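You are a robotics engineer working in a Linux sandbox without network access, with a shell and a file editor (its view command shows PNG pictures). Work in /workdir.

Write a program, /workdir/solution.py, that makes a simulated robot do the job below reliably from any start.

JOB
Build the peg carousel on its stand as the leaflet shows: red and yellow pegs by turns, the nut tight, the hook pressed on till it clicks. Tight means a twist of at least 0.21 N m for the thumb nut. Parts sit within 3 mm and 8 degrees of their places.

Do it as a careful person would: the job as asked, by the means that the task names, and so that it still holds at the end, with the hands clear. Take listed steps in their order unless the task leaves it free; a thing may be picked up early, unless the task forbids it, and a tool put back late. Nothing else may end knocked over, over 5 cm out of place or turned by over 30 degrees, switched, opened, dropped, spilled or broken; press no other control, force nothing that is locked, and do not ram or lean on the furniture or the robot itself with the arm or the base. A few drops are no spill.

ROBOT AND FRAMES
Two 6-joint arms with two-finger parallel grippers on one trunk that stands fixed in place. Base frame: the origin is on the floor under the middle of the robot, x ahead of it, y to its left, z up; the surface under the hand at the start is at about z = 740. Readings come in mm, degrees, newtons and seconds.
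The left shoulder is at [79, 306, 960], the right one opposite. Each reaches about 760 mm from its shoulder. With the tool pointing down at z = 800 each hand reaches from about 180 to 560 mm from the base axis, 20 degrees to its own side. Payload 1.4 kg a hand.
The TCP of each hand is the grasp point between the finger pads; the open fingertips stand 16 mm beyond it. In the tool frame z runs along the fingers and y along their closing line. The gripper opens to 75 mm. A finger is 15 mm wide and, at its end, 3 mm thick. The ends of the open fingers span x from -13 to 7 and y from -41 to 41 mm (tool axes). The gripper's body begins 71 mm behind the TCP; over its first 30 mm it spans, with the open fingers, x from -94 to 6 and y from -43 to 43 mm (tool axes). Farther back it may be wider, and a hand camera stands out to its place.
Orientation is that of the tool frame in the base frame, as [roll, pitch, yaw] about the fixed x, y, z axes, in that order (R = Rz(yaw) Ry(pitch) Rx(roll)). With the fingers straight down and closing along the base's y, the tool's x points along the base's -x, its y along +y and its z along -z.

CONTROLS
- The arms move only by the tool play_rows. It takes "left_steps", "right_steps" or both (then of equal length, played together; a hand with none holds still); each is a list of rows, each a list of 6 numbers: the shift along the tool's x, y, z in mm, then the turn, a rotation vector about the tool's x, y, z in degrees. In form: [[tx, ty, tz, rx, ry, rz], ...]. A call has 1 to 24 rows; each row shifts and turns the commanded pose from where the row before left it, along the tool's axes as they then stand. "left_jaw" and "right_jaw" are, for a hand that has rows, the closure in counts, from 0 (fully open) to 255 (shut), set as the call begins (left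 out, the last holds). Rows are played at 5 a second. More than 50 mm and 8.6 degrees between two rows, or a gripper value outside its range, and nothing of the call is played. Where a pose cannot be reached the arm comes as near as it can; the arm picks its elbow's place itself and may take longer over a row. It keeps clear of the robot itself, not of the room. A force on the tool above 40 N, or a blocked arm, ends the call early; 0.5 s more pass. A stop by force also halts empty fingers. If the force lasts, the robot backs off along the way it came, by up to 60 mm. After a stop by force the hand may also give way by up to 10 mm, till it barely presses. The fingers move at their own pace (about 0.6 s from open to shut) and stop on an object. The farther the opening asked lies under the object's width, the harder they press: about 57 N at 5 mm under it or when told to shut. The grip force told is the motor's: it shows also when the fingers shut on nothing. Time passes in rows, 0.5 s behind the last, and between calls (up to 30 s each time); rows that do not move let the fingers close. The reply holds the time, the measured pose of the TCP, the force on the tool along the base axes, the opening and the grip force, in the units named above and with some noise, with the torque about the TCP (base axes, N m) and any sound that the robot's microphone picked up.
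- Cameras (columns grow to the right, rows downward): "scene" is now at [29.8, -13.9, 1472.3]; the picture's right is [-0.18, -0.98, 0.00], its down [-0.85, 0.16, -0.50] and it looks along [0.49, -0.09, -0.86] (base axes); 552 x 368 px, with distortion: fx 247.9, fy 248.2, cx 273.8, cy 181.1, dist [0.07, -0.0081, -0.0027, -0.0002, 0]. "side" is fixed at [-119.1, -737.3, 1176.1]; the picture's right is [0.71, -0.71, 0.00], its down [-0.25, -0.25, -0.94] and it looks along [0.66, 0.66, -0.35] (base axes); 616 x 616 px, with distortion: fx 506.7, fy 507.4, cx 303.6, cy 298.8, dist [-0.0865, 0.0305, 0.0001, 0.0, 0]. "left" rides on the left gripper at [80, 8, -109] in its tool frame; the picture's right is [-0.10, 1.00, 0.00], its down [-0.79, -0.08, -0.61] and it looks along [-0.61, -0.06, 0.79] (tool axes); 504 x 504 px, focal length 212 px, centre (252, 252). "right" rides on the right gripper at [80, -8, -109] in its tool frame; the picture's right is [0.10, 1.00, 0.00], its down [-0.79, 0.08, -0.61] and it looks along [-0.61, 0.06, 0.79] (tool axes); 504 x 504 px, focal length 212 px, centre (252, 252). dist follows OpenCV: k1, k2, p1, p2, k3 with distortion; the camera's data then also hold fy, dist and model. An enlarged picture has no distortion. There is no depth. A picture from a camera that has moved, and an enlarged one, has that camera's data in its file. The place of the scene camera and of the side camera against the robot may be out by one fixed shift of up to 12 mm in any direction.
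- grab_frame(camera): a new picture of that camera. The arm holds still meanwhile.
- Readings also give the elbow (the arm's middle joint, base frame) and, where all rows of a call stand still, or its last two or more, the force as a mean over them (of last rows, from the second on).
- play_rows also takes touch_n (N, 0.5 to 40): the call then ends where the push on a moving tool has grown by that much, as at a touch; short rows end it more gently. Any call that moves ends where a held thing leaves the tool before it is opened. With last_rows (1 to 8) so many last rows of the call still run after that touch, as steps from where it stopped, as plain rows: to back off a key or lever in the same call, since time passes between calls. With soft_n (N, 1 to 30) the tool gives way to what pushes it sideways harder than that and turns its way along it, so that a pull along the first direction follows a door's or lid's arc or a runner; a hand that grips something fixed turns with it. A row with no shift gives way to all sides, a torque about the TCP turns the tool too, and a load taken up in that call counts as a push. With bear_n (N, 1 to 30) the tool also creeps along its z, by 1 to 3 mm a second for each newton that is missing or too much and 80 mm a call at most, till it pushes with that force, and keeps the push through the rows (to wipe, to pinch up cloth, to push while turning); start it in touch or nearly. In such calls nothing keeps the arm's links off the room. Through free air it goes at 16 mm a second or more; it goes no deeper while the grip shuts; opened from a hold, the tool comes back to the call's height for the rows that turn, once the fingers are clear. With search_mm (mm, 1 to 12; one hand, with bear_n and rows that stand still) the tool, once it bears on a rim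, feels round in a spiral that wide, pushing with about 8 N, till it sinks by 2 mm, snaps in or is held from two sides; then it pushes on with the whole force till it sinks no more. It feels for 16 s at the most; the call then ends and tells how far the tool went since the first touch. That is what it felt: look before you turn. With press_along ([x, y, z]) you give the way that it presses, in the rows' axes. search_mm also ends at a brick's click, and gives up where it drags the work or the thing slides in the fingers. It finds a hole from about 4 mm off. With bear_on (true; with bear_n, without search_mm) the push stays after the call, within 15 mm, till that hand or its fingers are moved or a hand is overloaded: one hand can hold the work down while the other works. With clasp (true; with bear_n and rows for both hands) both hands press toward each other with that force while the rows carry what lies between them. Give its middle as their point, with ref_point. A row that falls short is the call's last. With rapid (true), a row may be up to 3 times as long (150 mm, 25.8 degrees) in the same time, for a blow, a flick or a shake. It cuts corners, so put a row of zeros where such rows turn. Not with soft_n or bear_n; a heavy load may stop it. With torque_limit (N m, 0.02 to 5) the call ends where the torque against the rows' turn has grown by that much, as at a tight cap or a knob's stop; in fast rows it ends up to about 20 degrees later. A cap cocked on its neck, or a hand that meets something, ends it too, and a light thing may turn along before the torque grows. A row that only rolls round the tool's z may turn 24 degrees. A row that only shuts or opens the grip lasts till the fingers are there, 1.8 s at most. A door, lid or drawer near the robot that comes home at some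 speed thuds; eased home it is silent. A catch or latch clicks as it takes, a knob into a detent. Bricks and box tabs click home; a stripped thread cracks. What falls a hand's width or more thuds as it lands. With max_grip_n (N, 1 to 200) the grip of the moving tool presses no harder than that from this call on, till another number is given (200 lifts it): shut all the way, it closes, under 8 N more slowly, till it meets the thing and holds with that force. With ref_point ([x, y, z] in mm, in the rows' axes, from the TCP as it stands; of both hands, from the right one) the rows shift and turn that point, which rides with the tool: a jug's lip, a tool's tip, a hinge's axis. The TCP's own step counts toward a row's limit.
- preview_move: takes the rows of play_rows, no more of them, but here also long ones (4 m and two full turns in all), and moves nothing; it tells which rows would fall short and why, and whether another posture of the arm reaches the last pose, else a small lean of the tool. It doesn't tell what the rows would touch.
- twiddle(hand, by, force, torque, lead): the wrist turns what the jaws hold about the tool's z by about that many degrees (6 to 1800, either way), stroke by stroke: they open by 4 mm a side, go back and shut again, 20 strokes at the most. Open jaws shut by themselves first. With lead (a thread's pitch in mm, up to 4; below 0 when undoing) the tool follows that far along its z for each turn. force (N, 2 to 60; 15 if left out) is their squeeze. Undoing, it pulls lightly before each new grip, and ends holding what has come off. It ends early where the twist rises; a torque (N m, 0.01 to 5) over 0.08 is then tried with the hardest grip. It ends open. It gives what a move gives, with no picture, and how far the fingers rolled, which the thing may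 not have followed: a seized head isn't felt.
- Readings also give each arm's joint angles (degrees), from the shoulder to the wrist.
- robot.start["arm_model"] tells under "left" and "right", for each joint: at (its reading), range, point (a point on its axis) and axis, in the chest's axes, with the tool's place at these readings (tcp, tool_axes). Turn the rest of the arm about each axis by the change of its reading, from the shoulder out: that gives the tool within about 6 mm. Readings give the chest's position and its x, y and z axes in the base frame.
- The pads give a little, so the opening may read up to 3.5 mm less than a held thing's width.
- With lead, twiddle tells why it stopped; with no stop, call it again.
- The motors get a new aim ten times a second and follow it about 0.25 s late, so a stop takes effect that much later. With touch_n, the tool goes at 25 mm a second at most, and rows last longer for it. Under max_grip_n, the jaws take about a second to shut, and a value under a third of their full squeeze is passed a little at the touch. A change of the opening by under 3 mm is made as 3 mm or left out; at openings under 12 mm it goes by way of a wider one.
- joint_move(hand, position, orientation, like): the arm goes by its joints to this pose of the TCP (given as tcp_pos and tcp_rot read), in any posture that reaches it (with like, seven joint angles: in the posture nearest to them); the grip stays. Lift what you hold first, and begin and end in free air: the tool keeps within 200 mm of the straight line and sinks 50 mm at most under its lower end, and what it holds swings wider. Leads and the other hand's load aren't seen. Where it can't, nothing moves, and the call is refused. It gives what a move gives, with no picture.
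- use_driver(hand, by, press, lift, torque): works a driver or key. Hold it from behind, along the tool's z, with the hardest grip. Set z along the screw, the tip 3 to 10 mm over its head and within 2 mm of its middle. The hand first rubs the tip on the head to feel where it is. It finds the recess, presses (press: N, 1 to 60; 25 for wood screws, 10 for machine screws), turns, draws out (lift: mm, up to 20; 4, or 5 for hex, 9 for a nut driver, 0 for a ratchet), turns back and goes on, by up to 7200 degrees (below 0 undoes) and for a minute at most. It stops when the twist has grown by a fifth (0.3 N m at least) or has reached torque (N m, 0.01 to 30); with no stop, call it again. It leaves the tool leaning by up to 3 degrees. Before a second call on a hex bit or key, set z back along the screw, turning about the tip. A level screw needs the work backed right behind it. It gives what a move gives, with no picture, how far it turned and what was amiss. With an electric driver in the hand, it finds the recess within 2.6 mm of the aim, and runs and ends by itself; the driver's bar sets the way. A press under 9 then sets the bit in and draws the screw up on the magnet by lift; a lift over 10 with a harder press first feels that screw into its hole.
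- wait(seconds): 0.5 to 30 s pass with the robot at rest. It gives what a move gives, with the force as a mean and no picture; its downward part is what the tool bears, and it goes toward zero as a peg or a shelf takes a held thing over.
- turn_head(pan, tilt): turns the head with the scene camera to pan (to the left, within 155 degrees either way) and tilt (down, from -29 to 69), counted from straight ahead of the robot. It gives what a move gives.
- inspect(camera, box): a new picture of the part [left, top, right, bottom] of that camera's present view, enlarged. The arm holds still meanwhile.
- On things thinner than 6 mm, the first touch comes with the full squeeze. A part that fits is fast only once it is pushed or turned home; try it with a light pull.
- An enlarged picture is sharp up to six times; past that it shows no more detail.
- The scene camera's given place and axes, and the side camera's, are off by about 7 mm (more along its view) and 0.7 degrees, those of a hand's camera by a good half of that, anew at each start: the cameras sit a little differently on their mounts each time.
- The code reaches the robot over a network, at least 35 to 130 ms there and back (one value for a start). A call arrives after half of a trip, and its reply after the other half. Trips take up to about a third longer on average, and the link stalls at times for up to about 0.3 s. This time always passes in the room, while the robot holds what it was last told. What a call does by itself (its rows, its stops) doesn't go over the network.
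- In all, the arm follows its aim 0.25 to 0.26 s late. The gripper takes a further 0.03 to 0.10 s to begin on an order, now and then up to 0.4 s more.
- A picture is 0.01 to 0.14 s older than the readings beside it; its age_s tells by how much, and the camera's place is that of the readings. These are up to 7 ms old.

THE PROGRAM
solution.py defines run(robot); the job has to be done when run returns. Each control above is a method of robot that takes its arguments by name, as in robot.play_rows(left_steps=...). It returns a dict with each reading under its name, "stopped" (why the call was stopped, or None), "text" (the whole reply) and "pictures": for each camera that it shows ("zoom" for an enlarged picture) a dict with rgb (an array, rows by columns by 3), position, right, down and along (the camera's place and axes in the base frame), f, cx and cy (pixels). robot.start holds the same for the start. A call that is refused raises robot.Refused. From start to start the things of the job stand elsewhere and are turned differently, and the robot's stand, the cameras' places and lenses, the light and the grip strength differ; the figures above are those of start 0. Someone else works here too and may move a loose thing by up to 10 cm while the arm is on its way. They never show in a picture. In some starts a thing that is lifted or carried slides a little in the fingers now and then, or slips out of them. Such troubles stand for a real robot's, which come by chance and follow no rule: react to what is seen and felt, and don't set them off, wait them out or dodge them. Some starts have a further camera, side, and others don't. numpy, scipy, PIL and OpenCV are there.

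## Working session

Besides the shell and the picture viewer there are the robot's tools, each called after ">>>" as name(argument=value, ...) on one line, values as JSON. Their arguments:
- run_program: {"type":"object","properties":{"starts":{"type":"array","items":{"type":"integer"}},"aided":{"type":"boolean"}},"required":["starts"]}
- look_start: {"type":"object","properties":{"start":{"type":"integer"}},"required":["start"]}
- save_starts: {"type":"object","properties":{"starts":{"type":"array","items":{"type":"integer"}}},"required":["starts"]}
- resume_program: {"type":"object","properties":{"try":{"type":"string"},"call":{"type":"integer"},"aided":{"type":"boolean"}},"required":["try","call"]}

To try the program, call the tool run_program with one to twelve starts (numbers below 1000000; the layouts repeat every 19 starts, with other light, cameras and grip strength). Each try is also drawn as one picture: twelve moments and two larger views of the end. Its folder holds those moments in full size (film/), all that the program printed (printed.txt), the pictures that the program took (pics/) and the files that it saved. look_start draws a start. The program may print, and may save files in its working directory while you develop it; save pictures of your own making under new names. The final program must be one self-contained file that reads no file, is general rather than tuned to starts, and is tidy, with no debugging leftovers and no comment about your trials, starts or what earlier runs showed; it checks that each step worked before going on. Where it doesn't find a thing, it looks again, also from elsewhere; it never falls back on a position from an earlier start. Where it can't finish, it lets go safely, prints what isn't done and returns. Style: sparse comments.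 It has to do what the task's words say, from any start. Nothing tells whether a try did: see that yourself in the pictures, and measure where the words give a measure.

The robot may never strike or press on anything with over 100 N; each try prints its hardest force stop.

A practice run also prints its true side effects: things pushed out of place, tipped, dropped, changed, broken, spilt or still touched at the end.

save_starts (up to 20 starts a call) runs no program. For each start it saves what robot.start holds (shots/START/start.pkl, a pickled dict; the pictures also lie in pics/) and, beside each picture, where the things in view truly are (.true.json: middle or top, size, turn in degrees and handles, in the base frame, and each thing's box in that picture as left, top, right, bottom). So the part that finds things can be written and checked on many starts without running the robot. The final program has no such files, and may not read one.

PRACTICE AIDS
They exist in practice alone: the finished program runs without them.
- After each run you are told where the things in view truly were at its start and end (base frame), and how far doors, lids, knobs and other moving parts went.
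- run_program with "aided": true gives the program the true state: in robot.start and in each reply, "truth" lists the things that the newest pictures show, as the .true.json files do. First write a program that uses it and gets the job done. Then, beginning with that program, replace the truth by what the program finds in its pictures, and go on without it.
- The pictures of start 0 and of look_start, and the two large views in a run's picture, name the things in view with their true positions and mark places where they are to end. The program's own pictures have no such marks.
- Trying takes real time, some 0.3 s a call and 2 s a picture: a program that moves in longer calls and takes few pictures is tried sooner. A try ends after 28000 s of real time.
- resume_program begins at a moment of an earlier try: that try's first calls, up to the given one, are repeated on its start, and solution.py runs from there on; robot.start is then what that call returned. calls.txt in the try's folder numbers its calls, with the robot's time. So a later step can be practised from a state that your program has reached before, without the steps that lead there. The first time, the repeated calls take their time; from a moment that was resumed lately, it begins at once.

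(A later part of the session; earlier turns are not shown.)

```bash
cd /workdir; ls; wc -l src/*.py dev/*.py
```

```text
__pycache__
dev
pics
runs
sheet.py
shots
solution.py
src
start0
   155 src/a_math.py
   125 src/b_solid.py
    88 src/c_model.py
   243 src/d_vision.py
   175 src/e_arm.py
   271 src/f_find.py
   140 src/g_room.py
   124 src/h_plan.py
   325 src/h_route.py
   250 src/i_see.py
   167 src/j_skill.py
   109 src/k_fasten.py
   123 dev/b_solid_old.py
    15 dev/bp.py
    10 dev/c.py
    19 dev/e1.py
    28 dev/e2.py
    40 dev/exp1.py
    46 dev/exp10.py
    27 dev/exp11.py
    17 dev/exp2.py
    40 dev/exp3.py
    19 dev/exp4.py
    14 dev/exp5.py
    24 dev/exp6.py
    36 dev/exp7.py
    44 dev/exp8.py
    26 dev/exp9.py
     9 dev/f1.py
    38 dev/f2.py
    13 dev/g1.py
    13 dev/g2.py
    26 dev/g3.py
    14 dev/g4.py
     8 dev/g5.py
    13 dev/g6.py
   116 dev/geo.py
    25 dev/k0.py
    49 dev/lib.py
    14 dev/mont.py
    20 dev/p1.py
    10 dev/p2.py
    15 dev/p3.py
    15 dev/plot.py
    14 dev/s1.py
    10 dev/s2.py
    18 dev/s3.py
     8 dev/s4.py
     9 dev/s5.py
     2 dev/sub.py
     8 dev/t1.py
     6 dev/v.py
    78 dev/xp.py
  3251 total
```

```bash
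cd /workdir; cat src/a_math.py src/b_solid.py src/c_model.py
```

```text
import time

import cv2
import numpy as np
from scipy.optimize import least_squares
from scipy.spatial import ConvexHull
from scipy.spatial.transform import Rotation

HANDS = ('left', 'right')
OTHER = {'left': 'right', 'right': 'left'}
EX, EY, EZ = np.eye(3)


# ---------------------------------------------------------------- rigid motions

def rot(axis, deg):
    """Rotation matrix (or a stack of them) about a unit axis."""
    a = np.radians(deg)[..., None, None]
    S = np.cross(np.eye(3), axis)
    return np.eye(3) + np.sin(a) * S + (1 - np.cos(a)) * (S @ S)


def pose(R=None, p=(0, 0, 0)):
    R = np.eye(3) if R is None else np.asarray(R)
    p = np.asarray(p, float)
    T = np.zeros(np.broadcast_shapes(R.shape[:-2], p.shape[:-1]) + (4, 4))
    T[..., :3, :3], T[..., :3, 3], T[..., 3, 3] = R, p, 1
    return T


def inv(T):
    R = np.swapaxes(T[..., :3, :3], -1, -2)
    return pose(R, -(R @ T[..., :3, 3:])[..., 0])


def apply(T, P):
    P = np.asarray(P, float)
    if P.ndim == 1:
        return T[..., :3, :3] @ P + T[..., :3, 3]
    return P @ np.swapaxes(T[..., :3, :3], -1, -2) + T[..., None, :3, 3]


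def shifted(T, d):
    T = T.copy()
    T[..., :3, 3] += d
    return T


def turned(T, R, about):
    """T turned by R about a point, both given in the outer frame."""
    about = np.asarray(about, float)
    return pose(R, about - R @ about) @ T


def from_vec(v):
    v = np.asarray(v, float)
    return pose(Rotation.from_rotvec(np.radians(v[..., 3:])).as_matrix(), v[..., :3])


def to_vec(T):
    return np.concatenate([T[..., :3, 3], np.degrees(Rotation.from_matrix(T[..., :3, :3]).as_rotvec())], -1)


def gap(A, B):
    """Distance (mm) and angle (degrees) between two poses."""
    v = to_vec(inv(A) @ B)
    return np.linalg.norm(v[:3]), np.linalg.norm(v[3:])


def blend(A, B, s):
    v = to_vec(inv(A) @ B)
    return A @ from_vec(np.multiply.outer(s, v))


def unit(v):
    v = np.asarray(v, float)
    return v / np.maximum(np.linalg.norm(v, axis=-1, keepdims=True), 1e-12)


def angle(a, b):
    return np.degrees(np.arccos(np.clip(np.sum(unit(a) * unit(b), -1), -1, 1)))


def swing(a, b):
    """The smallest rotation that takes direction a to direction b."""
    axis = np.cross(a, b)
    if np.linalg.norm(axis) < 1e-9:
        axis = np.cross(a, EX if abs(a[0]) < 0.9 else EY)
    return rot(unit(axis), angle(a, b))


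def wrap(deg):
    return (np.asarray(deg) + 180) % 360 - 180


# ---------------------------------------------------------------- arm kinematics
# Joints: base turn, shoulder, elbow, wrist pitch, wrist swing (0 = straight), roll.

SHOULDER_OUT, UPPER_ARM, FOREARM, FOREARM_BEND, WRIST = 20.0, 264.0, 252.24, 13.76, 74.0
TOOL_OFFSET = np.array([44.0, 0.0, 166.3])
ARM_BASE = {'left': np.array([60.0, 300.0, 960.0]), 'right': np.array([60.0, -300.0, 960.0])}
LOW, HIGH = np.array([-120, -60, 26.0, -87, -87, -117]), np.array([120, 115, 160.0, 87, 87, 117])


def arm_chain(hand, q):
    """Tool pose and the points shoulder, elbow, wrist pitch, wrist centre."""
    q = np.asarray(q, float)
    R1 = rot(EZ, q[..., 0])
    shoulder = ARM_BASE[hand] + R1 @ (SHOULDER_OUT * EX)
    elbow = shoulder + R1 @ rot(EY, q[..., 1]) @ (UPPER_ARM * EZ)
    pitch = elbow + R1 @ rot(EY, q[..., 1] + q[..., 2] - FOREARM_BEND) @ (FOREARM * EZ)
    R4 = R1 @ rot(EY, q[..., 1] + q[..., 2] + q[..., 3])
    wrist = pitch + R4 @ (WRIST * EZ)
    R = R4 @ rot(EX, q[..., 4]) @ rot(EZ, q[..., 5])
    return pose(R, wrist + R @ TOOL_OFFSET), np.stack([shoulder, elbow, pitch, wrist], -2)


def fk(hand, q):
    return arm_chain(hand, q)[0]


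def ik(hand, T, zero=0.0):
    """Joint readings (elbow up) and the margin in degrees to the nearest limit; below 0 is out of reach."""
    R = T[..., :3, :3]
    w = T[..., :3, 3] - R @ TOOL_OFFSET - ARM_BASE[hand]
    q0 = np.degrees(np.arctan2(w[..., 1], w[..., 0]))
    M = rot(EZ, -q0) @ R
    q4 = np.degrees(np.arcsin(np.clip(-M[..., 1, 2], -1, 1)))
    q5 = np.degrees(np.arctan2(M[..., 1, 0], M[..., 1, 1]))
    total = np.arctan2(M[..., 0, 2], M[..., 2, 2])
    r = np.hypot(w[..., 0], w[..., 1]) - SHOULDER_OUT - WRIST * np.sin(total)
    z = w[..., 2] - WRIST * np.cos(total)
    d = np.hypot(r, z)
    bend = np.arccos(np.clip((d * d - UPPER_ARM ** 2 - FOREARM ** 2) / (2 * UPPER_ARM * FOREARM), -1, 1))
    q1 = np.degrees(np.arctan2(r, z) - np.arctan2(FOREARM * np.sin(bend), UPPER_ARM + FOREARM * np.cos(bend)))
    q2 = np.degrees(bend) + FOREARM_BEND
    q = np.stack([q0, q1, q2, wrap(np.degrees(total) - q1 - q2), q4, q5], -1) - zero
    margin = np.minimum(q - LOW, HIGH - q).min(-1)
    return q, np.where(d > UPPER_ARM + FOREARM, margin + UPPER_ARM + FOREARM - d, margin)


def read_pose(reply, hand):
    return pose(Rotation.from_euler('xyz', reply[hand + '_tcp_rot'], degrees=True).as_matrix(),
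                reply[hand + '_tcp_pos'])


def read_joints(reply, hand):
    a = np.array(reply[hand + '_joint angles'], float)
    s = -1 if hand == 'left' else 1
    return np.array([s * a[0], a[1], a[3], a[4], s * (a[5] - 90), s * a[6]])


def joints_told(hand, q):
    s = -1 if hand == 'left' else 1
    return [float(v) for v in (s * q[0], q[1], 0, q[2], q[3], 90 + s * q[4], s * q[5])]


# ---------------------------------------------------------------- shapes made of convex pieces

TEAL, RED, YELLOW, WHITE, BLACK, WOOD, MAT, DARK, PLAIN = range(9)


class Solid:
    """A convex piece: its bounding planes and its edges, each with the normals of its two faces."""

    def __init__(self, points, colour, crease=35.0, drawn=True):
        self.points, self.colour, self.drawn = np.asarray(points, float), colour, drawn
        hull = ConvexHull(self.points)
        eq = hull.equations
        self.planes = eq[np.unique(np.round(eq, 4), axis=0, return_index=True)[1]]
        self.low, self.high = self.points.min(0), self.points.max(0)
        self.centre = (self.low + self.high) / 2
        self.radius = np.linalg.norm(self.points - self.centre, axis=1).max()
        self.edges = []
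        for f, (corners, neighbours) in enumerate(zip(hull.simplices, hull.neighbors)):
            for k, g in enumerate(neighbours):
                cos = eq[f, :3] @ eq[g, :3]
                if g > f and cos < 0.99999:
                    self.edges.append((*np.delete(corners, k), eq[f, :3], eq[g, :3], cos < np.cos(np.radians(crease))))

    def depth(self, P):
        """Distance outside the piece (a lower bound); below 0 inside."""
        return (P @ self.planes[:, :3].T + self.planes[:, 3]).max(-1)

    def hides(self, P, eye, grow=0.0, skip=0.6):
        """Whether the piece lies between each point and the eye."""
        ray = eye - P
        length = np.linalg.norm(ray, axis=1)
        ray = ray / length[:, None]
        to_centre = self.centre - P
        t = np.clip((to_centre * ray).sum(1), 0, length)
        near = np.flatnonzero(np.linalg.norm(to_centre - ray * t[:, None], axis=1) < self.radius + 2 * max(grow, 0))
        hidden = np.zeros(len(P), bool)
        if len(near):
            out = P[near] @ self.planes[:, :3].T + self.planes[:, 3] - grow
            rate = ray[near] @ self.planes[:, :3].T
            rate[np.abs(rate) < 1e-9] = 1e-9
            hit = -out / rate
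            enter = np.where(rate < 0, hit, skip).max(1)
            leave = np.where(rate > 0, hit, length[near, None]).min(1)
            hidden[near] = leave > np.maximum(enter, skip)
        return hidden


class Shape:
    """Convex pieces and outlines drawn on them, with points spread along all edges."""

    def __init__(self, solids, outlines=(), step=1.5):
        self.solids = solids
        corners, edges = [], []
        for n, s in enumerate(solids):
            base = sum(map(len, corners))
            corners.append(s.points)
            if s.drawn:
                edges += [(base + i, base + j, a, b, sharp, s.colour, n) for i, j, a, b, sharp in s.edges]
        for ring, colour in outlines:
            base = sum(map(len, corners))
            corners.append(ring)
            normal = unit(np.cross(ring[1] - ring[0], ring[2] - ring[1]))
            edges += [(base + i, base + (i + 1) % len(ring), normal, normal, True, colour, -1) for i in range(len(ring))]
        self.corners = np.concatenate(corners)
        i, j, n1, n2, sharp, colour, owner = (np.array(v) for v in zip(*edges))
        length = np.linalg.norm(self.corners[j] - self.corners[i], axis=1)
        count = np.maximum(1, np.round(length / np.maximum(step, np.minimum(length / 40, 3 * step)))).astype(int)
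        e = np.repeat(np.arange(len(i)), count)
        t = (np.arange(len(e)) - np.repeat(np.cumsum(count) - count, count) + 0.5) / count[e]
        P = self.corners[i[e]] * (1 - t[:, None]) + self.corners[j[e]] * t[:, None]
        keep = np.ones(len(P), bool)
        for n, s in enumerate(solids):
            near = np.flatnonzero((P > s.low - 0.1).all(1) & (P < s.high + 0.1).all(1) & (owner[e] != n))
            keep[near] &= s.depth(P[near]) > np.where(colour[e[near]] == s.colour, 0.05, -0.05)
        e, self.P, self.t = e[keep], P[keep], t[keep]
        self.i, self.j, self.n1, self.n2, self.sharp, self.colour = i[e], j[e], n1[e], n2[e], sharp[e], colour[e]
        self.tangent = unit(self.corners[self.j] - self.corners[self.i])
        self.spacing, self.flat = (length / count)[e], owner[e] < 0
        self.outward = np.where(self.flat[:, None], np.cross(self.tangent, self.n1), unit(self.n1 + self.n2))
        self.low, self.high = self.corners.min(0), self.corners.max(0)
        self.centre = (self.low + self.high) / 2
        self.radius = np.linalg.norm(self.corners - self.centre, axis=1).max()

    def hides(self, P, eye, grow=0.0):
        hidden = np.zeros(len(P), bool)
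        for s in self.solids:
            hidden |= s.hides(P, eye, grow)
        return hidden


def block(x, y, z):
    return np.array([[a, b, c] for a in x for b in y for c in z], float)


def circle(radius, z, sides=24, phase=0.0, at=(0, 0)):
    a = np.radians(phase + np.arange(sides) * 360 / sides)
    return np.c_[at[0] + radius * np.cos(a), at[1] + radius * np.sin(a), np.full(sides, z)]


def lathe(profile, sides=24, phase=0.0, at=(0, 0)):
    """Corner points of a round piece from its (radius, height) pairs."""
    return np.concatenate([circle(r, z, sides, phase, at) for r, z in profile])


def rectangle(x, y, z):
    return np.array([[x[0], y[0], z], [x[1], y[0], z], [x[1], y[1], z], [x[0], y[1], z]], float)


def rounded_block(x, y, z, r):
    """A block with its edges bevelled in two steps."""
    low, high = np.array([x[0], y[0], z[0]]) + r, np.array([x[1], y[1], z[1]]) - r
    ways = unit([[1, 0, 0], [0, 1, 0], [0, 0, 1], [1, 1, 0], [1, 0, 1], [0, 1, 1]])
    return np.concatenate([np.where(s > 0, high, low) + r * ways * s for s in block(*[(-1, 1)] * 3)])


def wire(path, radius, colour):
    """A round wire along a path of (y, z) points."""
    path = np.c_[np.zeros(len(path)), path]
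    way = unit(np.diff(path, axis=0))
    way = unit(np.r_[way[:1], way[:-1] + way[1:], way[-1:]])
    a = np.radians(np.arange(12) * 30.0)[:, None]
    rings = [p + radius * (np.cos(a) * EX + np.sin(a) * np.cross(w, EX)) for p, w in zip(path, way)]
    return [Solid(np.r_[a, b], colour, crease=120) for a, b in zip(rings, rings[1:])]


# ---------------------------------------------------------------- the kit (mm)
# Kit frame: on the mat's top under the stud, x toward the leaflet, z up.

TABLE_Z, MAT_X, MAT_Y = -9.0, (-185.9, 141.8), (-387.5, 387.5)
HUB_TOP, STUD_TOP, SOCKET_RADIUS = 61.5, 111.5, 29.0
RACK_X, RACK_Y, RACK_TOP = (-55.0, -125.0), (-355.0, -185.0), 55.7
SPOKES = [30 + 60 * k for k in range(6)]
HEX = 1 / np.cos(np.pi / 6)


def make_stand():
    wood = [lathe([(49.5 * HEX, 36), (49.5 * HEX, 45.5)], 6), lathe([(25, 0), (25, 36)]),
            lathe([(3.55, 0), (3.55, 7.1)], 12, at=(20, -200))]
    for a in SPOKES:
        wood += [lathe([(7, 0), (7, 61)], 20, at=(rot(EZ, a) @ EX * 92)[:2]),
                 block((44.4, 49.5), (-17, 17), (45.5, 53.5)) @ rot(EZ, a).T]
    wood += [block((-154.5, 115), (y - 4, y + 4), (0, 12.9)) for y in (240.1, 295.1)]
    for x in RACK_X:
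        wood += [block((x + s * 6.7, x + s * 11), RACK_Y, (47.3, RACK_TOP)) for s in (-1, 1)]
        wood += [block((x - 10.6, x + 10.6), (y, y + s * 8), (0, 47.3)) for y, s in zip(RACK_Y, (1, -1))]
    return Shape([Solid(p, WOOD) for p in wood], [(rectangle(MAT_X, MAT_Y, 0), MAT)], step=2)


def make_hub():
    sockets = [(rectangle((20.8, 37.2), (-4.2, 4.2), HUB_TOP) @ rot(EZ, a).T, PLAIN) for a in SPOKES]
    stud = lathe([(4.9, HUB_TOP), (4.9, STUD_TOP - 1.3), (3.9, STUD_TOP)])
    return Shape([Solid(lathe([(43 * HEX, 45.5), (43 * HEX, HUB_TOP)], 6), TEAL), Solid(stud, WHITE, crease=60)],
                 sockets, step=1)


def make_arm():
    """x runs from the tab's middle to the eye, z = 0 is the bar's underside."""
    tab = np.r_[block((-7.7, 7.7), (-3.9, 3.9), (-9.6, 0)), rectangle((-6.9, 6.9), (-3.1, 3.1), -10.4)]
    return Shape([Solid(rounded_block((-10, 82.6), (-6, 6), (0, 11.6), 0.8), WHITE, crease=50),
                  Solid(tab, WHITE, crease=50), Solid(block((104.8, 109), (-6, 6), (0, 8)), WHITE),
                  *(Solid(block((80, 109), (s * 6, s * 10.8), (0, 8)), WHITE) for s in (-1, 1))], step=1)


def make_peg(colour):
    """z = 0 is the head's underside; the legs are wide along x."""
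    legs = np.concatenate([rectangle((-a, a), (-b, b), z) for a, b, z in
                           ((8.5, 5, 0), (8.5, 5, -20), (7.5, 5, -40.5), (3.6, 3.6, -50.2))])
    return Shape([Solid(rounded_block((-8.5, 8.5), (-10.5, 10.5), (0, 14), 1.7), colour, crease=50),
                  Solid(legs, colour)], step=1)


def make_cover():
    return Shape([Solid(lathe([(46, 0), (46, 3.2)], 48), TEAL), Solid(lathe([(15, 3.2), (15, 15.3)], 32), TEAL)],
                 [(circle(5.4, 15.3), PLAIN)], step=1)


def make_nut():
    return Shape([Solid(lathe([(14.5, 0), (14.5, 10.7)], 48), BLACK)], [(circle(6.14, 10.7), PLAIN)], step=0.7)


def make_hook():
    a = np.radians(np.linspace(-50, 200, 11))
    path = np.r_[[[0, 22.5], [0, 29.3]], np.c_[19.8 * np.cos(a), 55.1 + 19.8 * np.sin(a)]]
    return Shape([Solid(lathe([(10, 0), (10, 17.5), (5, 22.5)]), TEAL)] + wire(path, 3.65, TEAL), step=1)


STAND, HUB = make_stand(), make_hub()
SHAPES = {'arm': make_arm(), 'red': make_peg(RED), 'yellow': make_peg(YELLOW), 'cover': make_cover(),
          'nut': make_nut(), 'hook': make_hook()}


# ---------------------------------------------------------------- the gripper (tool frame)

def make_finger(side):
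    """One finger with its pad at y = 0."""
    rows = [(TIP, 7, -5, 0, 2.8), (-11, 6.7, -28, 0.4, 7.8), (-41, 6.5, -64, 5, 20.5)]
    rings = [rectangle((a, b), (side * c, side * d), z) for z, a, b, c, d in rows]
    rings.append(block((6.5, -94), (side * 5, side * 25), (-49, -62)))
    return Shape([Solid(np.r_[a, b], DARK, drawn=n < 2) for n, (a, b) in enumerate(zip(rings, rings[1:]))])


TIP = 15.6
FINGERS = {side: make_finger(side) for side in (-1, 1)}
PALM = Shape([Solid(block((-90, 7), (-43, 43), (-86, -59)), DARK),
              Solid(lathe([(32, -215), (32, -86)], 12, at=(-44, 0)), DARK)])
CAMERA = Shape([Solid(block((-13, 13), (-21, 21), (-28, 0)) @ rot(EY, -37.6).T + [80, 0, -109], DARK),
                Solid(np.r_[block((-20, -10), (-14, 14), (-135, -105)), block((85, 95), (-14, 14), (-140, -118))], DARK)])


def gripper_bodies(T, width):
    return [(PALM, T)] + [(FINGERS[s], T @ pose(None, [0, s * width / 2, 0])) for s in (-1, 1)]
```

```bash
cd /workdir; cat src/d_vision.py src/e_arm.py
```

```text
# ---------------------------------------------------------------- pictures and edge fitting

def ramp(x, zero, one):
    return np.clip((x - zero) / (one - zero), 0, 1)


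def camera_pose(picture):
    u, _, vt = np.linalg.svd(np.c_[picture['right'], picture['down'], picture['along']])
    return pose(u @ vt, picture['position'])


class View:
    """A picture without distortion, with its camera's pose T in the kit frame."""

    def __init__(self, picture, T, gains=(1, 1, 1), blind=()):
        self.rgb, self.f, self.T, self.blind = picture['rgb'], picture['f'], T, list(blind)
        self.c = np.array([picture['cx'], picture['cy']]) - 0.5
        self.h, self.w = self.rgb.shape[:2]
        self.image = cv2.GaussianBlur(self.rgb.astype(np.float32), (0, 0), 0.7)
        self.balance(gains)

    def balance(self, gains):
        self.gains, self.maps = np.asarray(gains, np.float32), {}

    def project(self, C):
        return self.f * C[..., :2] / np.maximum(C[..., 2:], 1.0) + self.c

    def pixel(self, P):
        return self.project(apply(inv(self.T), P))

    def inside(self, uv, margin=3):
        return (uv > margin).all(-1) & (uv[..., 0] < self.w - 1 - margin) & (uv[..., 1] < self.h - 1 - margin)

    def ray(self, uv):
        d = (np.asarray(uv, float) - self.c) / self.f
        return np.concatenate([d, np.ones(d.shape[:-1] + (1,))], -1) @ self.T[:3, :3].T

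    def on_plane(self, uv, z):
        d = self.ray(uv)
        return self.T[:3, 3] + d * ((z - self.T[2, 3]) / np.minimum(d[..., 2:], -1e-3))

    def mat_colours(self):
        """The colours at a grid of places on the mat that no hand hides."""
        P = np.array([[x, y, 0] for x in np.linspace(*MAT_X, 42)[2:-2] for y in np.linspace(*MAT_Y, 90)[2:-2]])
        C = apply(inv(self.T), P)
        C = C[(C[:, 2] > 30) & self.inside(self.project(C))]
        C = C[~self.blocked(C)]
        u, v = np.round(self.project(C)).astype(int).T
        colours = self.image[v, u]
        return colours[np.ptp(colours * self.gains, axis=1) < 0.27 * colours.max(1)]

    def blocked(self, C, grow=1.5):
        """Which points (camera frame) the things that ride with the camera hide."""
        hidden = np.zeros(len(C), bool)
        for shape, M in self.blind:
            Mi = inv(M)
            hidden |= shape.hides(apply(Mi, C), Mi[:3, 3], grow)
        return hidden

    def share(self, colour):
        """How much each pixel looks like a material, from 0 to 1."""
        if 'hsv' not in self.maps:
            clipped = ramp(self.image.min(2, keepdims=True), 215, 250)
            hsv = cv2.cvtColor(self.image * (self.gains + (1 - self.gains) * clipped), cv2.COLOR_RGB2HSV)
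            mat = self.mat_colours()
            level = np.percentile(mat.mean(1), 45) if len(mat) > 12 else 115.0
            self.maps['hsv'] = hsv[..., 0], hsv[..., 1], hsv[..., 2], level
        if colour not in self.maps:
            h, s, v, level = self.maps['hsv']
            neutral = ramp(s, 0.24, 0.14)
            self.maps[colour] = {
                TEAL: lambda: ramp(np.abs(h - 182), 38, 26) * ramp(s, 0.2, 0.42),
                RED: lambda: ramp(np.abs(wrap(h)), 17, 11) * ramp(s, 0.3, 0.5),
                YELLOW: lambda: ramp(h, 38, 43) * ramp(h + 50 * s, 65, 72) * ramp(h, 80, 70) * ramp(s, 0.19, 0.26),
                WOOD: lambda: ramp(h, 14, 22) * ramp(h + 50 * s, 72, 65) * ramp(s + ramp(v, 190, 225) * 0.1, 0.2, 0.3),
                WHITE: lambda: ramp(s - ramp(v, 1.6 * level, 2 * level) * 0.03, 0.135, 0.085)
                * ramp(v, min(1.15 * level, 200), min(1.45 * level, 230)),
                BLACK: lambda: ramp(s, 0.45, 0.3) * (0.75 * ramp(v / level, 0.92, 0.68) + 0.25 * ramp(v / level, 0.5, 0.38)),
                DARK: lambda: ramp(s, 0.45, 0.3) * ramp(v, 1.1 * level, 0.8 * level),
                MAT: lambda: neutral * ramp(v, 1.5 * level, 1.25 * level),
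                PLAIN: lambda: np.ones_like(v),
            }[colour]().astype(np.float32)
        return self.maps[colour]


def sample(image, uv):
    uv = uv.astype(np.float32)
    return cv2.remap(image, uv[..., 0], uv[..., 1], cv2.INTER_LINEAR, borderMode=cv2.BORDER_REPLICATE)


def visible_edges(view, shape, T, others=(), most=500):
    """Indices of the shape's edge points that the view should show, and which of them are on its outline."""
    M = inv(view.T) @ T
    eye = inv(M)[:3, 3]
    ray = unit(eye - shape.P)
    a, b = (ray * shape.n1).sum(1), (ray * shape.n2).sum(1)
    rim = (a * b < 0) | (shape.flat & (shape.colour == MAT))
    C = apply(M, shape.P)
    k = np.flatnonzero(((a * b < 0) | (shape.sharp & (a > 0.08) & (b > 0.08))) & (C[:, 2] > 25)
                       & view.inside(view.project(C)))
    seen = np.minimum(shape.spacing[k] * view.f / C[k, 2] * np.linalg.norm(np.cross(ray[k], shape.tangent[k]), axis=1), 6)
    k = k[np.diff(np.floor(np.cumsum(seen) / max(2.0, seen.sum() / (1.4 * most))), prepend=0) > 0]
    k = k[~shape.hides(shape.P[k], eye, -0.05)]
    k = k[~view.blocked(C[k])]
    for other, To in others:
        N = inv(To) @ T
        P, e = apply(N, shape.P[k]), apply(N, eye)
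        if len(k) and near_segment(other.centre, P.mean(0), e) < other.radius + np.ptp(P, axis=0).max():
            k = k[~other.hides(P, e, 0.0 if other in (STAND, HUB) else 0.3)]
    return k, rim[k]


def near_segment(p, a, b):
    t = np.clip((p - a) @ (b - a) / max((b - a) @ (b - a), 1e-9), 0, 1)
    return np.linalg.norm(a + t * (b - a) - p)


class Matches:
    """For edge points of a shape, the likeliest picture edges across them."""

    def __init__(self, view, shape, T, seen, reach):
        k, self.rim = seen
        self.view, self.P, self.reach = view, shape.P[k], reach
        self.empty = len(k) < 4
        if self.empty:
            return
        M = inv(view.T) @ T
        self.uv = view.project(apply(M, self.P))
        t = unit(view.project(apply(M, self.P + 0.1 * shape.tangent[k])) - self.uv)
        n = np.c_[-t[:, 1], t[:, 0]]
        out = view.project(apply(M, self.P + 0.1 * shape.outward[k])) - self.uv
        self.n = n * np.where((out * n).sum(1) < 0, -1, 1)[:, None]
        step = max(0.5, reach / 16)
        pad = int(np.ceil(2.5 / step))
        s = np.arange(-round(reach / step) - pad, round(reach / step) + pad + 1) * step
        line = self.uv[:, None] + self.n[:, None] * s[:, None]
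        profile = sum(sample(view.image, line + o * t[:, None]) for o in (-1.5, 0, 1.5)) / 3
        w = max(1, round(1 / step))
        slope = np.linalg.norm(np.roll(profile, -w, 1) - np.roll(profile, w, 1), axis=2) / 2
        slope *= np.clip(125 / (profile.mean(2) + 10), 1, 2.2)
        like = np.ones_like(slope)
        for colour in np.unique(shape.colour[k]):
            rows = shape.colour[k] == colour
            like[rows] = sample(view.share(colour), line[rows])
        inner, outer = np.roll(like, pad, 1), np.roll(like, -pad, 1)
        fits = np.where(self.rim[:, None], (0.12 + 0.88 * inner) * (1 - 0.55 * outer), 0.7 * (0.1 + 0.9 * inner * outer))
        before, after = np.roll(slope, 1, 1), np.roll(slope, -1, 1)
        strength = fits * ramp(slope, 2.5, 12) * (0.6 + 0.4 * ramp(slope, 12, 45)) * ((slope >= before) & (slope > after))
        strength[:, :pad] = strength[:, -pad:] = 0
        place = s + step * np.clip(0.5 * (before - after) / np.minimum(before - 2 * slope + after, -1e-6), -1, 1)
        best = np.argsort(-strength * np.exp(-0.5 * (s / reach) ** 2), axis=1)[:, :3]
        self.offsets, self.strengths = np.take_along_axis(place, best, 1), np.take_along_axis(strength, best, 1)

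    def residuals(self, M, scale):
        """Points in the camera frame, their pixel gradients, residuals and weights for the camera-from-shape pose M."""
        C = apply(M, self.P)
        d = self.offsets - ((self.view.project(C) - self.uv) * self.n).sum(1)[:, None]
        w = self.strengths / (1 + (d / scale) ** 2) ** 2
        best = w.argmax(1)[:, None]
        g = self.view.f * self.n / C[:, 2:]
        g = np.c_[g, -(g * C[:, :2]).sum(1) / C[:, 2]]
        return C, g, np.take_along_axis(d, best, 1)[:, 0], np.take_along_axis(w, best, 1)[:, 0]

    def tally(self, M):
        """How many outline points there are, and how many outline and inner points have an edge close by."""
        if self.empty:
            return np.zeros(3)
        met = np.minimum(self.residuals(M, 1.5)[3] / 0.4, 1)
        return np.array([self.rim.sum(), met[self.rim].sum(), met[~self.rim].sum()])


def spread(shift, turn, axes=np.eye(3)):
    """Information matrix of independent errors in place (mm) and turn (degrees) along some axes."""
    R = np.kron(np.eye(2), axes[:3, :3])
    return R @ np.diag(1 / np.r_[np.broadcast_to(shift, 3), np.broadcast_to(turn, 3)].astype(float) ** 2) @ R.T


def nudged(T, x, pivot):
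    return shifted(turned(T, from_vec(x)[:3, :3], pivot), x[:3])


def offset_from(T, T0, point):
    """Shift of a point of T and turn, against T0, in the outer frame's axes."""
    return np.r_[apply(T, point) - apply(T0, point), to_vec(T @ inv(T0))[3:]]


def solve_pose(groups, T, point, priors, scales, edge_error):
    """Gauss-Newton on a pose T. groups(T) yields matches, their camera-from-shape pose, the camera's pose and a sign."""
    H = np.eye(6) * 1e-6
    for scale in scales:
        pivot = apply(T, point)
        H, b = np.eye(6) * 1e-6, np.zeros(6)
        for T0, info in priors:
            H, b = H + info, b - info @ offset_from(T, T0, point)
        for m, M, camera, sign in groups(T):
            if m.empty:
                continue
            C, g, d, w = m.residuals(M, scale)
            g = sign * g @ camera[:3, :3].T
            J = np.c_[g, np.radians(np.cross(apply(camera, C) - pivot, g))]
            w = w / (edge_error * max(scale, 0.8)) ** 2
            H, b = H + J.T @ (J * w[:, None]), b + J.T @ (w * d)
        T = nudged(T, np.linalg.solve(H, b), pivot)
    return T, H


def scales_for(reach):
    return np.maximum(np.array([0.8, 0.6, 0.4, 0.3, 0.25]) * reach, 0.7)


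def fit_body(views, shape, T, priors, reaches, others=()):
    """Fit a shape's pose to views. Returns the pose, its information matrix and the support of outline and inner edges."""
    for reach in reaches:
        found = [Matches(v, shape, T, visible_edges(v, shape, T, others, 300), reach) for v in views]
        T, H = solve_pose(lambda X: [(m, inv(m.view.T) @ X, m.view.T, 1) for m in found],
                          T, shape.centre, priors, scales_for(reach), 3.0)
    tally = sum(m.tally(inv(m.view.T) @ T) for m in found)
    return T, H, tally[1:] / max(tally[0], 12)


def fit_camera(view, bodies, others, point, priors, reaches):
    """Fit a view's camera pose to bodies of known pose. Returns its information matrix and the edge support."""
    for reach in reaches:
        found = [(Matches(view, s, T, visible_edges(view, s, T, [b for b in bodies if b[0] is not s] + list(others),
                                                    700 if s is STAND else 250), reach), T) for s, T in bodies]
        view.T, H = solve_pose(lambda X: [(m, inv(X) @ T, X, -1) for m, T in found],
                               view.T, point, priors, scales_for(reach), 3.0)
    tally = sum(m.tally(inv(view.T) @ T) for m, T in found)
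    return H, tally[1] / max(tally[0], 1), tally[0]


def silhouette(view, shape, T, origin=(0, 0), size=None, scale=1.0):
    """The shape's mask in a window of the view."""
    mask = np.zeros(size or (view.h, view.w), np.uint8)
    M = inv(view.T) @ T
    for s in shape.solids:
        C = apply(M, s.points)
        if C[:, 2].min() > 5:
            uv = (view.project(C) + 0.5 - origin) * scale - 0.5
            cv2.fillConvexPoly(mask, cv2.convexHull(np.round(np.clip(uv, -4000, 4000) * 8).astype(np.int32)), 1, shift=3)
    return mask


# ---------------------------------------------------------------- one arm: calibration and motion

DEAD_BAND = np.array([0.38, 0.85, 0.5, 0.45, 0.46, 0.42])
BACKLASH = np.array([0.16, 0.03, 0.03, 0.02, 0.04, 0.02])
STIFFNESS = np.array([1.4, 1.4, 1.4, 0.175, 0.175, 0.175])  # N m to a degree
LEAST_STEP = np.array([0.02, 0.04, 0.04, 0.05, 0.05, 0.1])
LOCAL_ERROR = np.array([1.0, 1.0, 1.0, 0.3, 0.3, 0.3])


class Calibration:
    """A Kalman filter on the joints' zeros, a shift of the base and an error that is local to a posture."""

    def __init__(self, hand):
        self.hand, self.last = hand, None
        self.x = np.zeros(15)
        self.P = np.diag(np.r_[1.0, 1.2, 1.2, 2.2, 2.0, 2.2, 12, 12, 9, LOCAL_ERROR] ** 2)
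        # The readings are best in the middle of the work space, so the shift goes with the zeros.
        middle = np.array([0, 25, 85, 65, 0, 0.0])
        link = np.eye(15)
        link[6:9, :6] = -self.jacobian(middle, np.eye(4))[:3, :6]
        self.P = link @ self.P @ link.T

    def tool(self, q, kit, x=None):
        x = self.x if x is None else x
        T = fk(self.hand, q + x[:6])
        T = pose(from_vec(x[9:])[:3, :3] @ T[..., :3, :3], T[..., :3, 3] + x[6:9] + x[9:12])
        return inv(kit) @ T

    def joints(self, T, kit):
        T, x = kit @ T, self.x
        return ik(self.hand, pose(from_vec(x[9:])[:3, :3].T @ T[..., :3, :3], T[..., :3, 3] - x[6:9] - x[9:12]), x[:6])

    def jacobian(self, q, kit):
        T = self.tool(q, kit)
        return np.array([offset_from(self.tool(q, kit, self.x + d), T, np.zeros(3)) for d in np.eye(15) * 0.01]).T * 100

    def expect(self, q, kit, drift=0.2):
        """The covariance of the tool's pose at a posture."""
        if self.last is not None:
            keep = np.r_[np.ones(9), np.full(6, np.exp(-np.abs(q - self.last) @ [8, 8, 6, 4, 3, 2] / 250))]
            self.x = self.x * keep
            self.P = self.P * np.outer(keep, keep) + np.diag((1 - keep ** 2) * np.r_[np.zeros(9), LOCAL_ERROR ** 2])
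        self.P = self.P + np.diag(np.r_[np.zeros(9), drift * LOCAL_ERROR] ** 2)
        self.last = q
        J = self.jacobian(q, kit)
        return J @ self.P @ J.T

    def learn(self, q, kit, T, info):
        """Take in a tool pose that was fitted with the expected covariance as its prior."""
        J = self.jacobian(q, kit)
        S = J @ self.P @ J.T
        gain = self.P @ J.T @ np.linalg.inv(S)
        for _ in range(2):
            self.x = self.x + gain @ offset_from(T, self.tool(q, kit), np.zeros(3))
        self.P = self.P - gain @ (S - np.linalg.inv(info)) @ gain.T


class Arm:
    """Poses are true ones in the kit frame; q and aim are as the robot reads and commands them."""

    def __init__(self, rig, hand):
        self.rig, self.hand, self.cal, self.q = rig, hand, Calibration(hand), np.zeros(6)
        self.read(rig.reply)
        self.aim = read_pose(rig.reply, hand)
        self.mount = inv(self.aim) @ camera_pose(rig.reply['pictures'][hand])
        self.lag = np.array([-DEAD_BAND, DEAD_BAND])
        self.held, self.grip, self.gains = None, None, np.ones(3)

    def read(self, reply):
        motors = ik(self.hand, read_pose(reply, self.hand))[0]
        self.q = np.clip(self.q, motors - BACKLASH, motors + BACKLASH)
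        self.moment = np.array(reply[self.hand + '_moment'])
        self.width, self.squeeze = reply[self.hand + '_width'], reply[self.hand + '_gripper_force']
        self.force = np.array(reply[self.hand + '_contact_force'])

    def tool(self, q=None):
        return self.cal.tool(self.q if q is None else q, self.rig.kit)

    def joints(self, T):
        return self.cal.joints(T, self.rig.kit)

    def play(self, aims, **options):
        """Play joint aims as rows. Returns why the robot stopped, if it did."""
        rows = []
        for T in fk(self.hand, np.array(aims)):
            v = to_vec(inv(self.aim) @ T)
            count = int(max(np.linalg.norm(v[:3]) / 48, np.linalg.norm(v[3:]) / 8.3)) + 1
            for X in blend(self.aim, T, np.arange(1, count + 1) / count):
                v = to_vec(inv(self.aim) @ X)
                rows.append([round(float(a), 1) for a in v[:3]] + [round(float(a), 2) for a in v[3:]])
                self.aim = self.aim @ from_vec(rows[-1])
        for first in range(0, len(rows), 24):
            stopped = self.rig.call('play_rows', **{self.hand + '_steps': rows[first:first + 24]}, **options)['stopped']
            if stopped:
                self.aim = fk(self.hand, self.q)
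                return stopped

    def rates(self, q, point):
        """How a point of the tool shifts and turns for a degree of each joint."""
        return np.array([offset_from(self.tool(q + d), self.tool(q), point) for d in np.eye(6) * 0.01]).T * 100

    def lead(self, q, point, force):
        """How far the joints' aims must lead for a point of the tool to bear down with a force."""
        return -force * np.degrees(self.rates(q, point)[2]) / 1000 / STIFFNESS

    def follow(self, path, trust=1.0, free=True, **options):
        """Go along joint positions, with each joint's aim ahead by its friction."""
        start, ahead = self.q, ik(self.hand, self.aim)[0] - self.q
        at, aims = start.copy(), []
        way = np.zeros(6)
        moving = np.abs(np.array(path) - start).max(0) > LEAST_STEP
        for q in path:
            step = moving & (np.abs(q - at) > LEAST_STEP)
            way, at = np.where(step, np.sign(q - at), way), np.where(step, q, at)
            lag = np.where(way > 0, self.lag[1], self.lag[0])
            taut = ahead / lag > 0.6
            aims.append(np.where(way == 0, start + 0.6 * ahead,
                                 q + np.where(taut & (np.abs(q - start) < 0.5), ahead, trust * lag)))
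        stopped = self.play(aims, **options)
        if not stopped and free:
            seen = ik(self.hand, self.aim)[0] - self.q
            for side, sign in enumerate((-1, 1)):
                moved = (way == sign) & ((self.q - start) * sign > 0.15)
                new = sign * np.clip(sign * seen, 0.4 * DEAD_BAND, 1.6 * DEAD_BAND)
                self.lag[side] += np.where(moved, 0.3 * (new - self.lag[side]), 0)
        return stopped

    def line(self, T, step=6.0, **options):
        """Go straight to a pose."""
        now = self.tool()
        far, turn = gap(now, T)
        count = int(max(far / step, turn / step * 2)) + 1
        return self.follow(self.joints(blend(now, T, np.arange(1, count + 1) / count))[0], **options)

    def settle(self, T, point=(0, 0, 0), near=(0.5, 0.5, 0.7), lean=0.8, tries=10):
        """Bring a point of the tool to where it is at pose T. Returns the error left, in tolerances."""
        scale = np.r_[near, lean, lean, lean]
        for n in range(tries + 1):
            error = offset_from(T, self.tool(), point) / scale
            if np.abs(error).max() < 1 or n == tries:
                return np.abs(error).max()
            J = self.rates(self.q, point) / scale[:, None]
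            turn = np.linalg.solve(J.T @ J + np.eye(6) * 0.5, J.T @ error)
            if self.follow([self.q + turn], trust=0.8):
                return np.inf

    def jaw(self, opening, force=200):
        """Set the fingers. The aim goes slack first, so that friction keeps the arm where it is."""
        counts = int(np.clip(round(255 * (1 - opening / 75)), 0, 255))
        self.play([self.q + self.lag.mean(0)], max_grip_n=force, **{self.hand + '_jaw': counts})
        for _ in range(3):
            if abs(self.width - opening) > 3 and self.squeeze < min(0.5 * force, 4):
                self.rig.call('wait', seconds=0.5)


class Rig:
    """The robot, with its latest readings."""

    def __init__(self, robot):
        self.robot, self.reply, self.kit = robot, robot.start, np.eye(4)
        self.arms = {hand: Arm(self, hand) for hand in HANDS}

    def call(self, name, **arguments):
        self.reply = getattr(self.robot, name)(**arguments)
        if 'left_tcp_pos' in self.reply:
            for arm in self.arms.values():
                arm.read(self.reply)
        return self.reply

    def picture(self, camera, box=None):
        if box is None:
            return self.call('grab_frame', camera=camera)['pictures'][camera]
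        return self.call('inspect', camera=camera, box=[int(v) for v in box])['pictures']['zoom']
```

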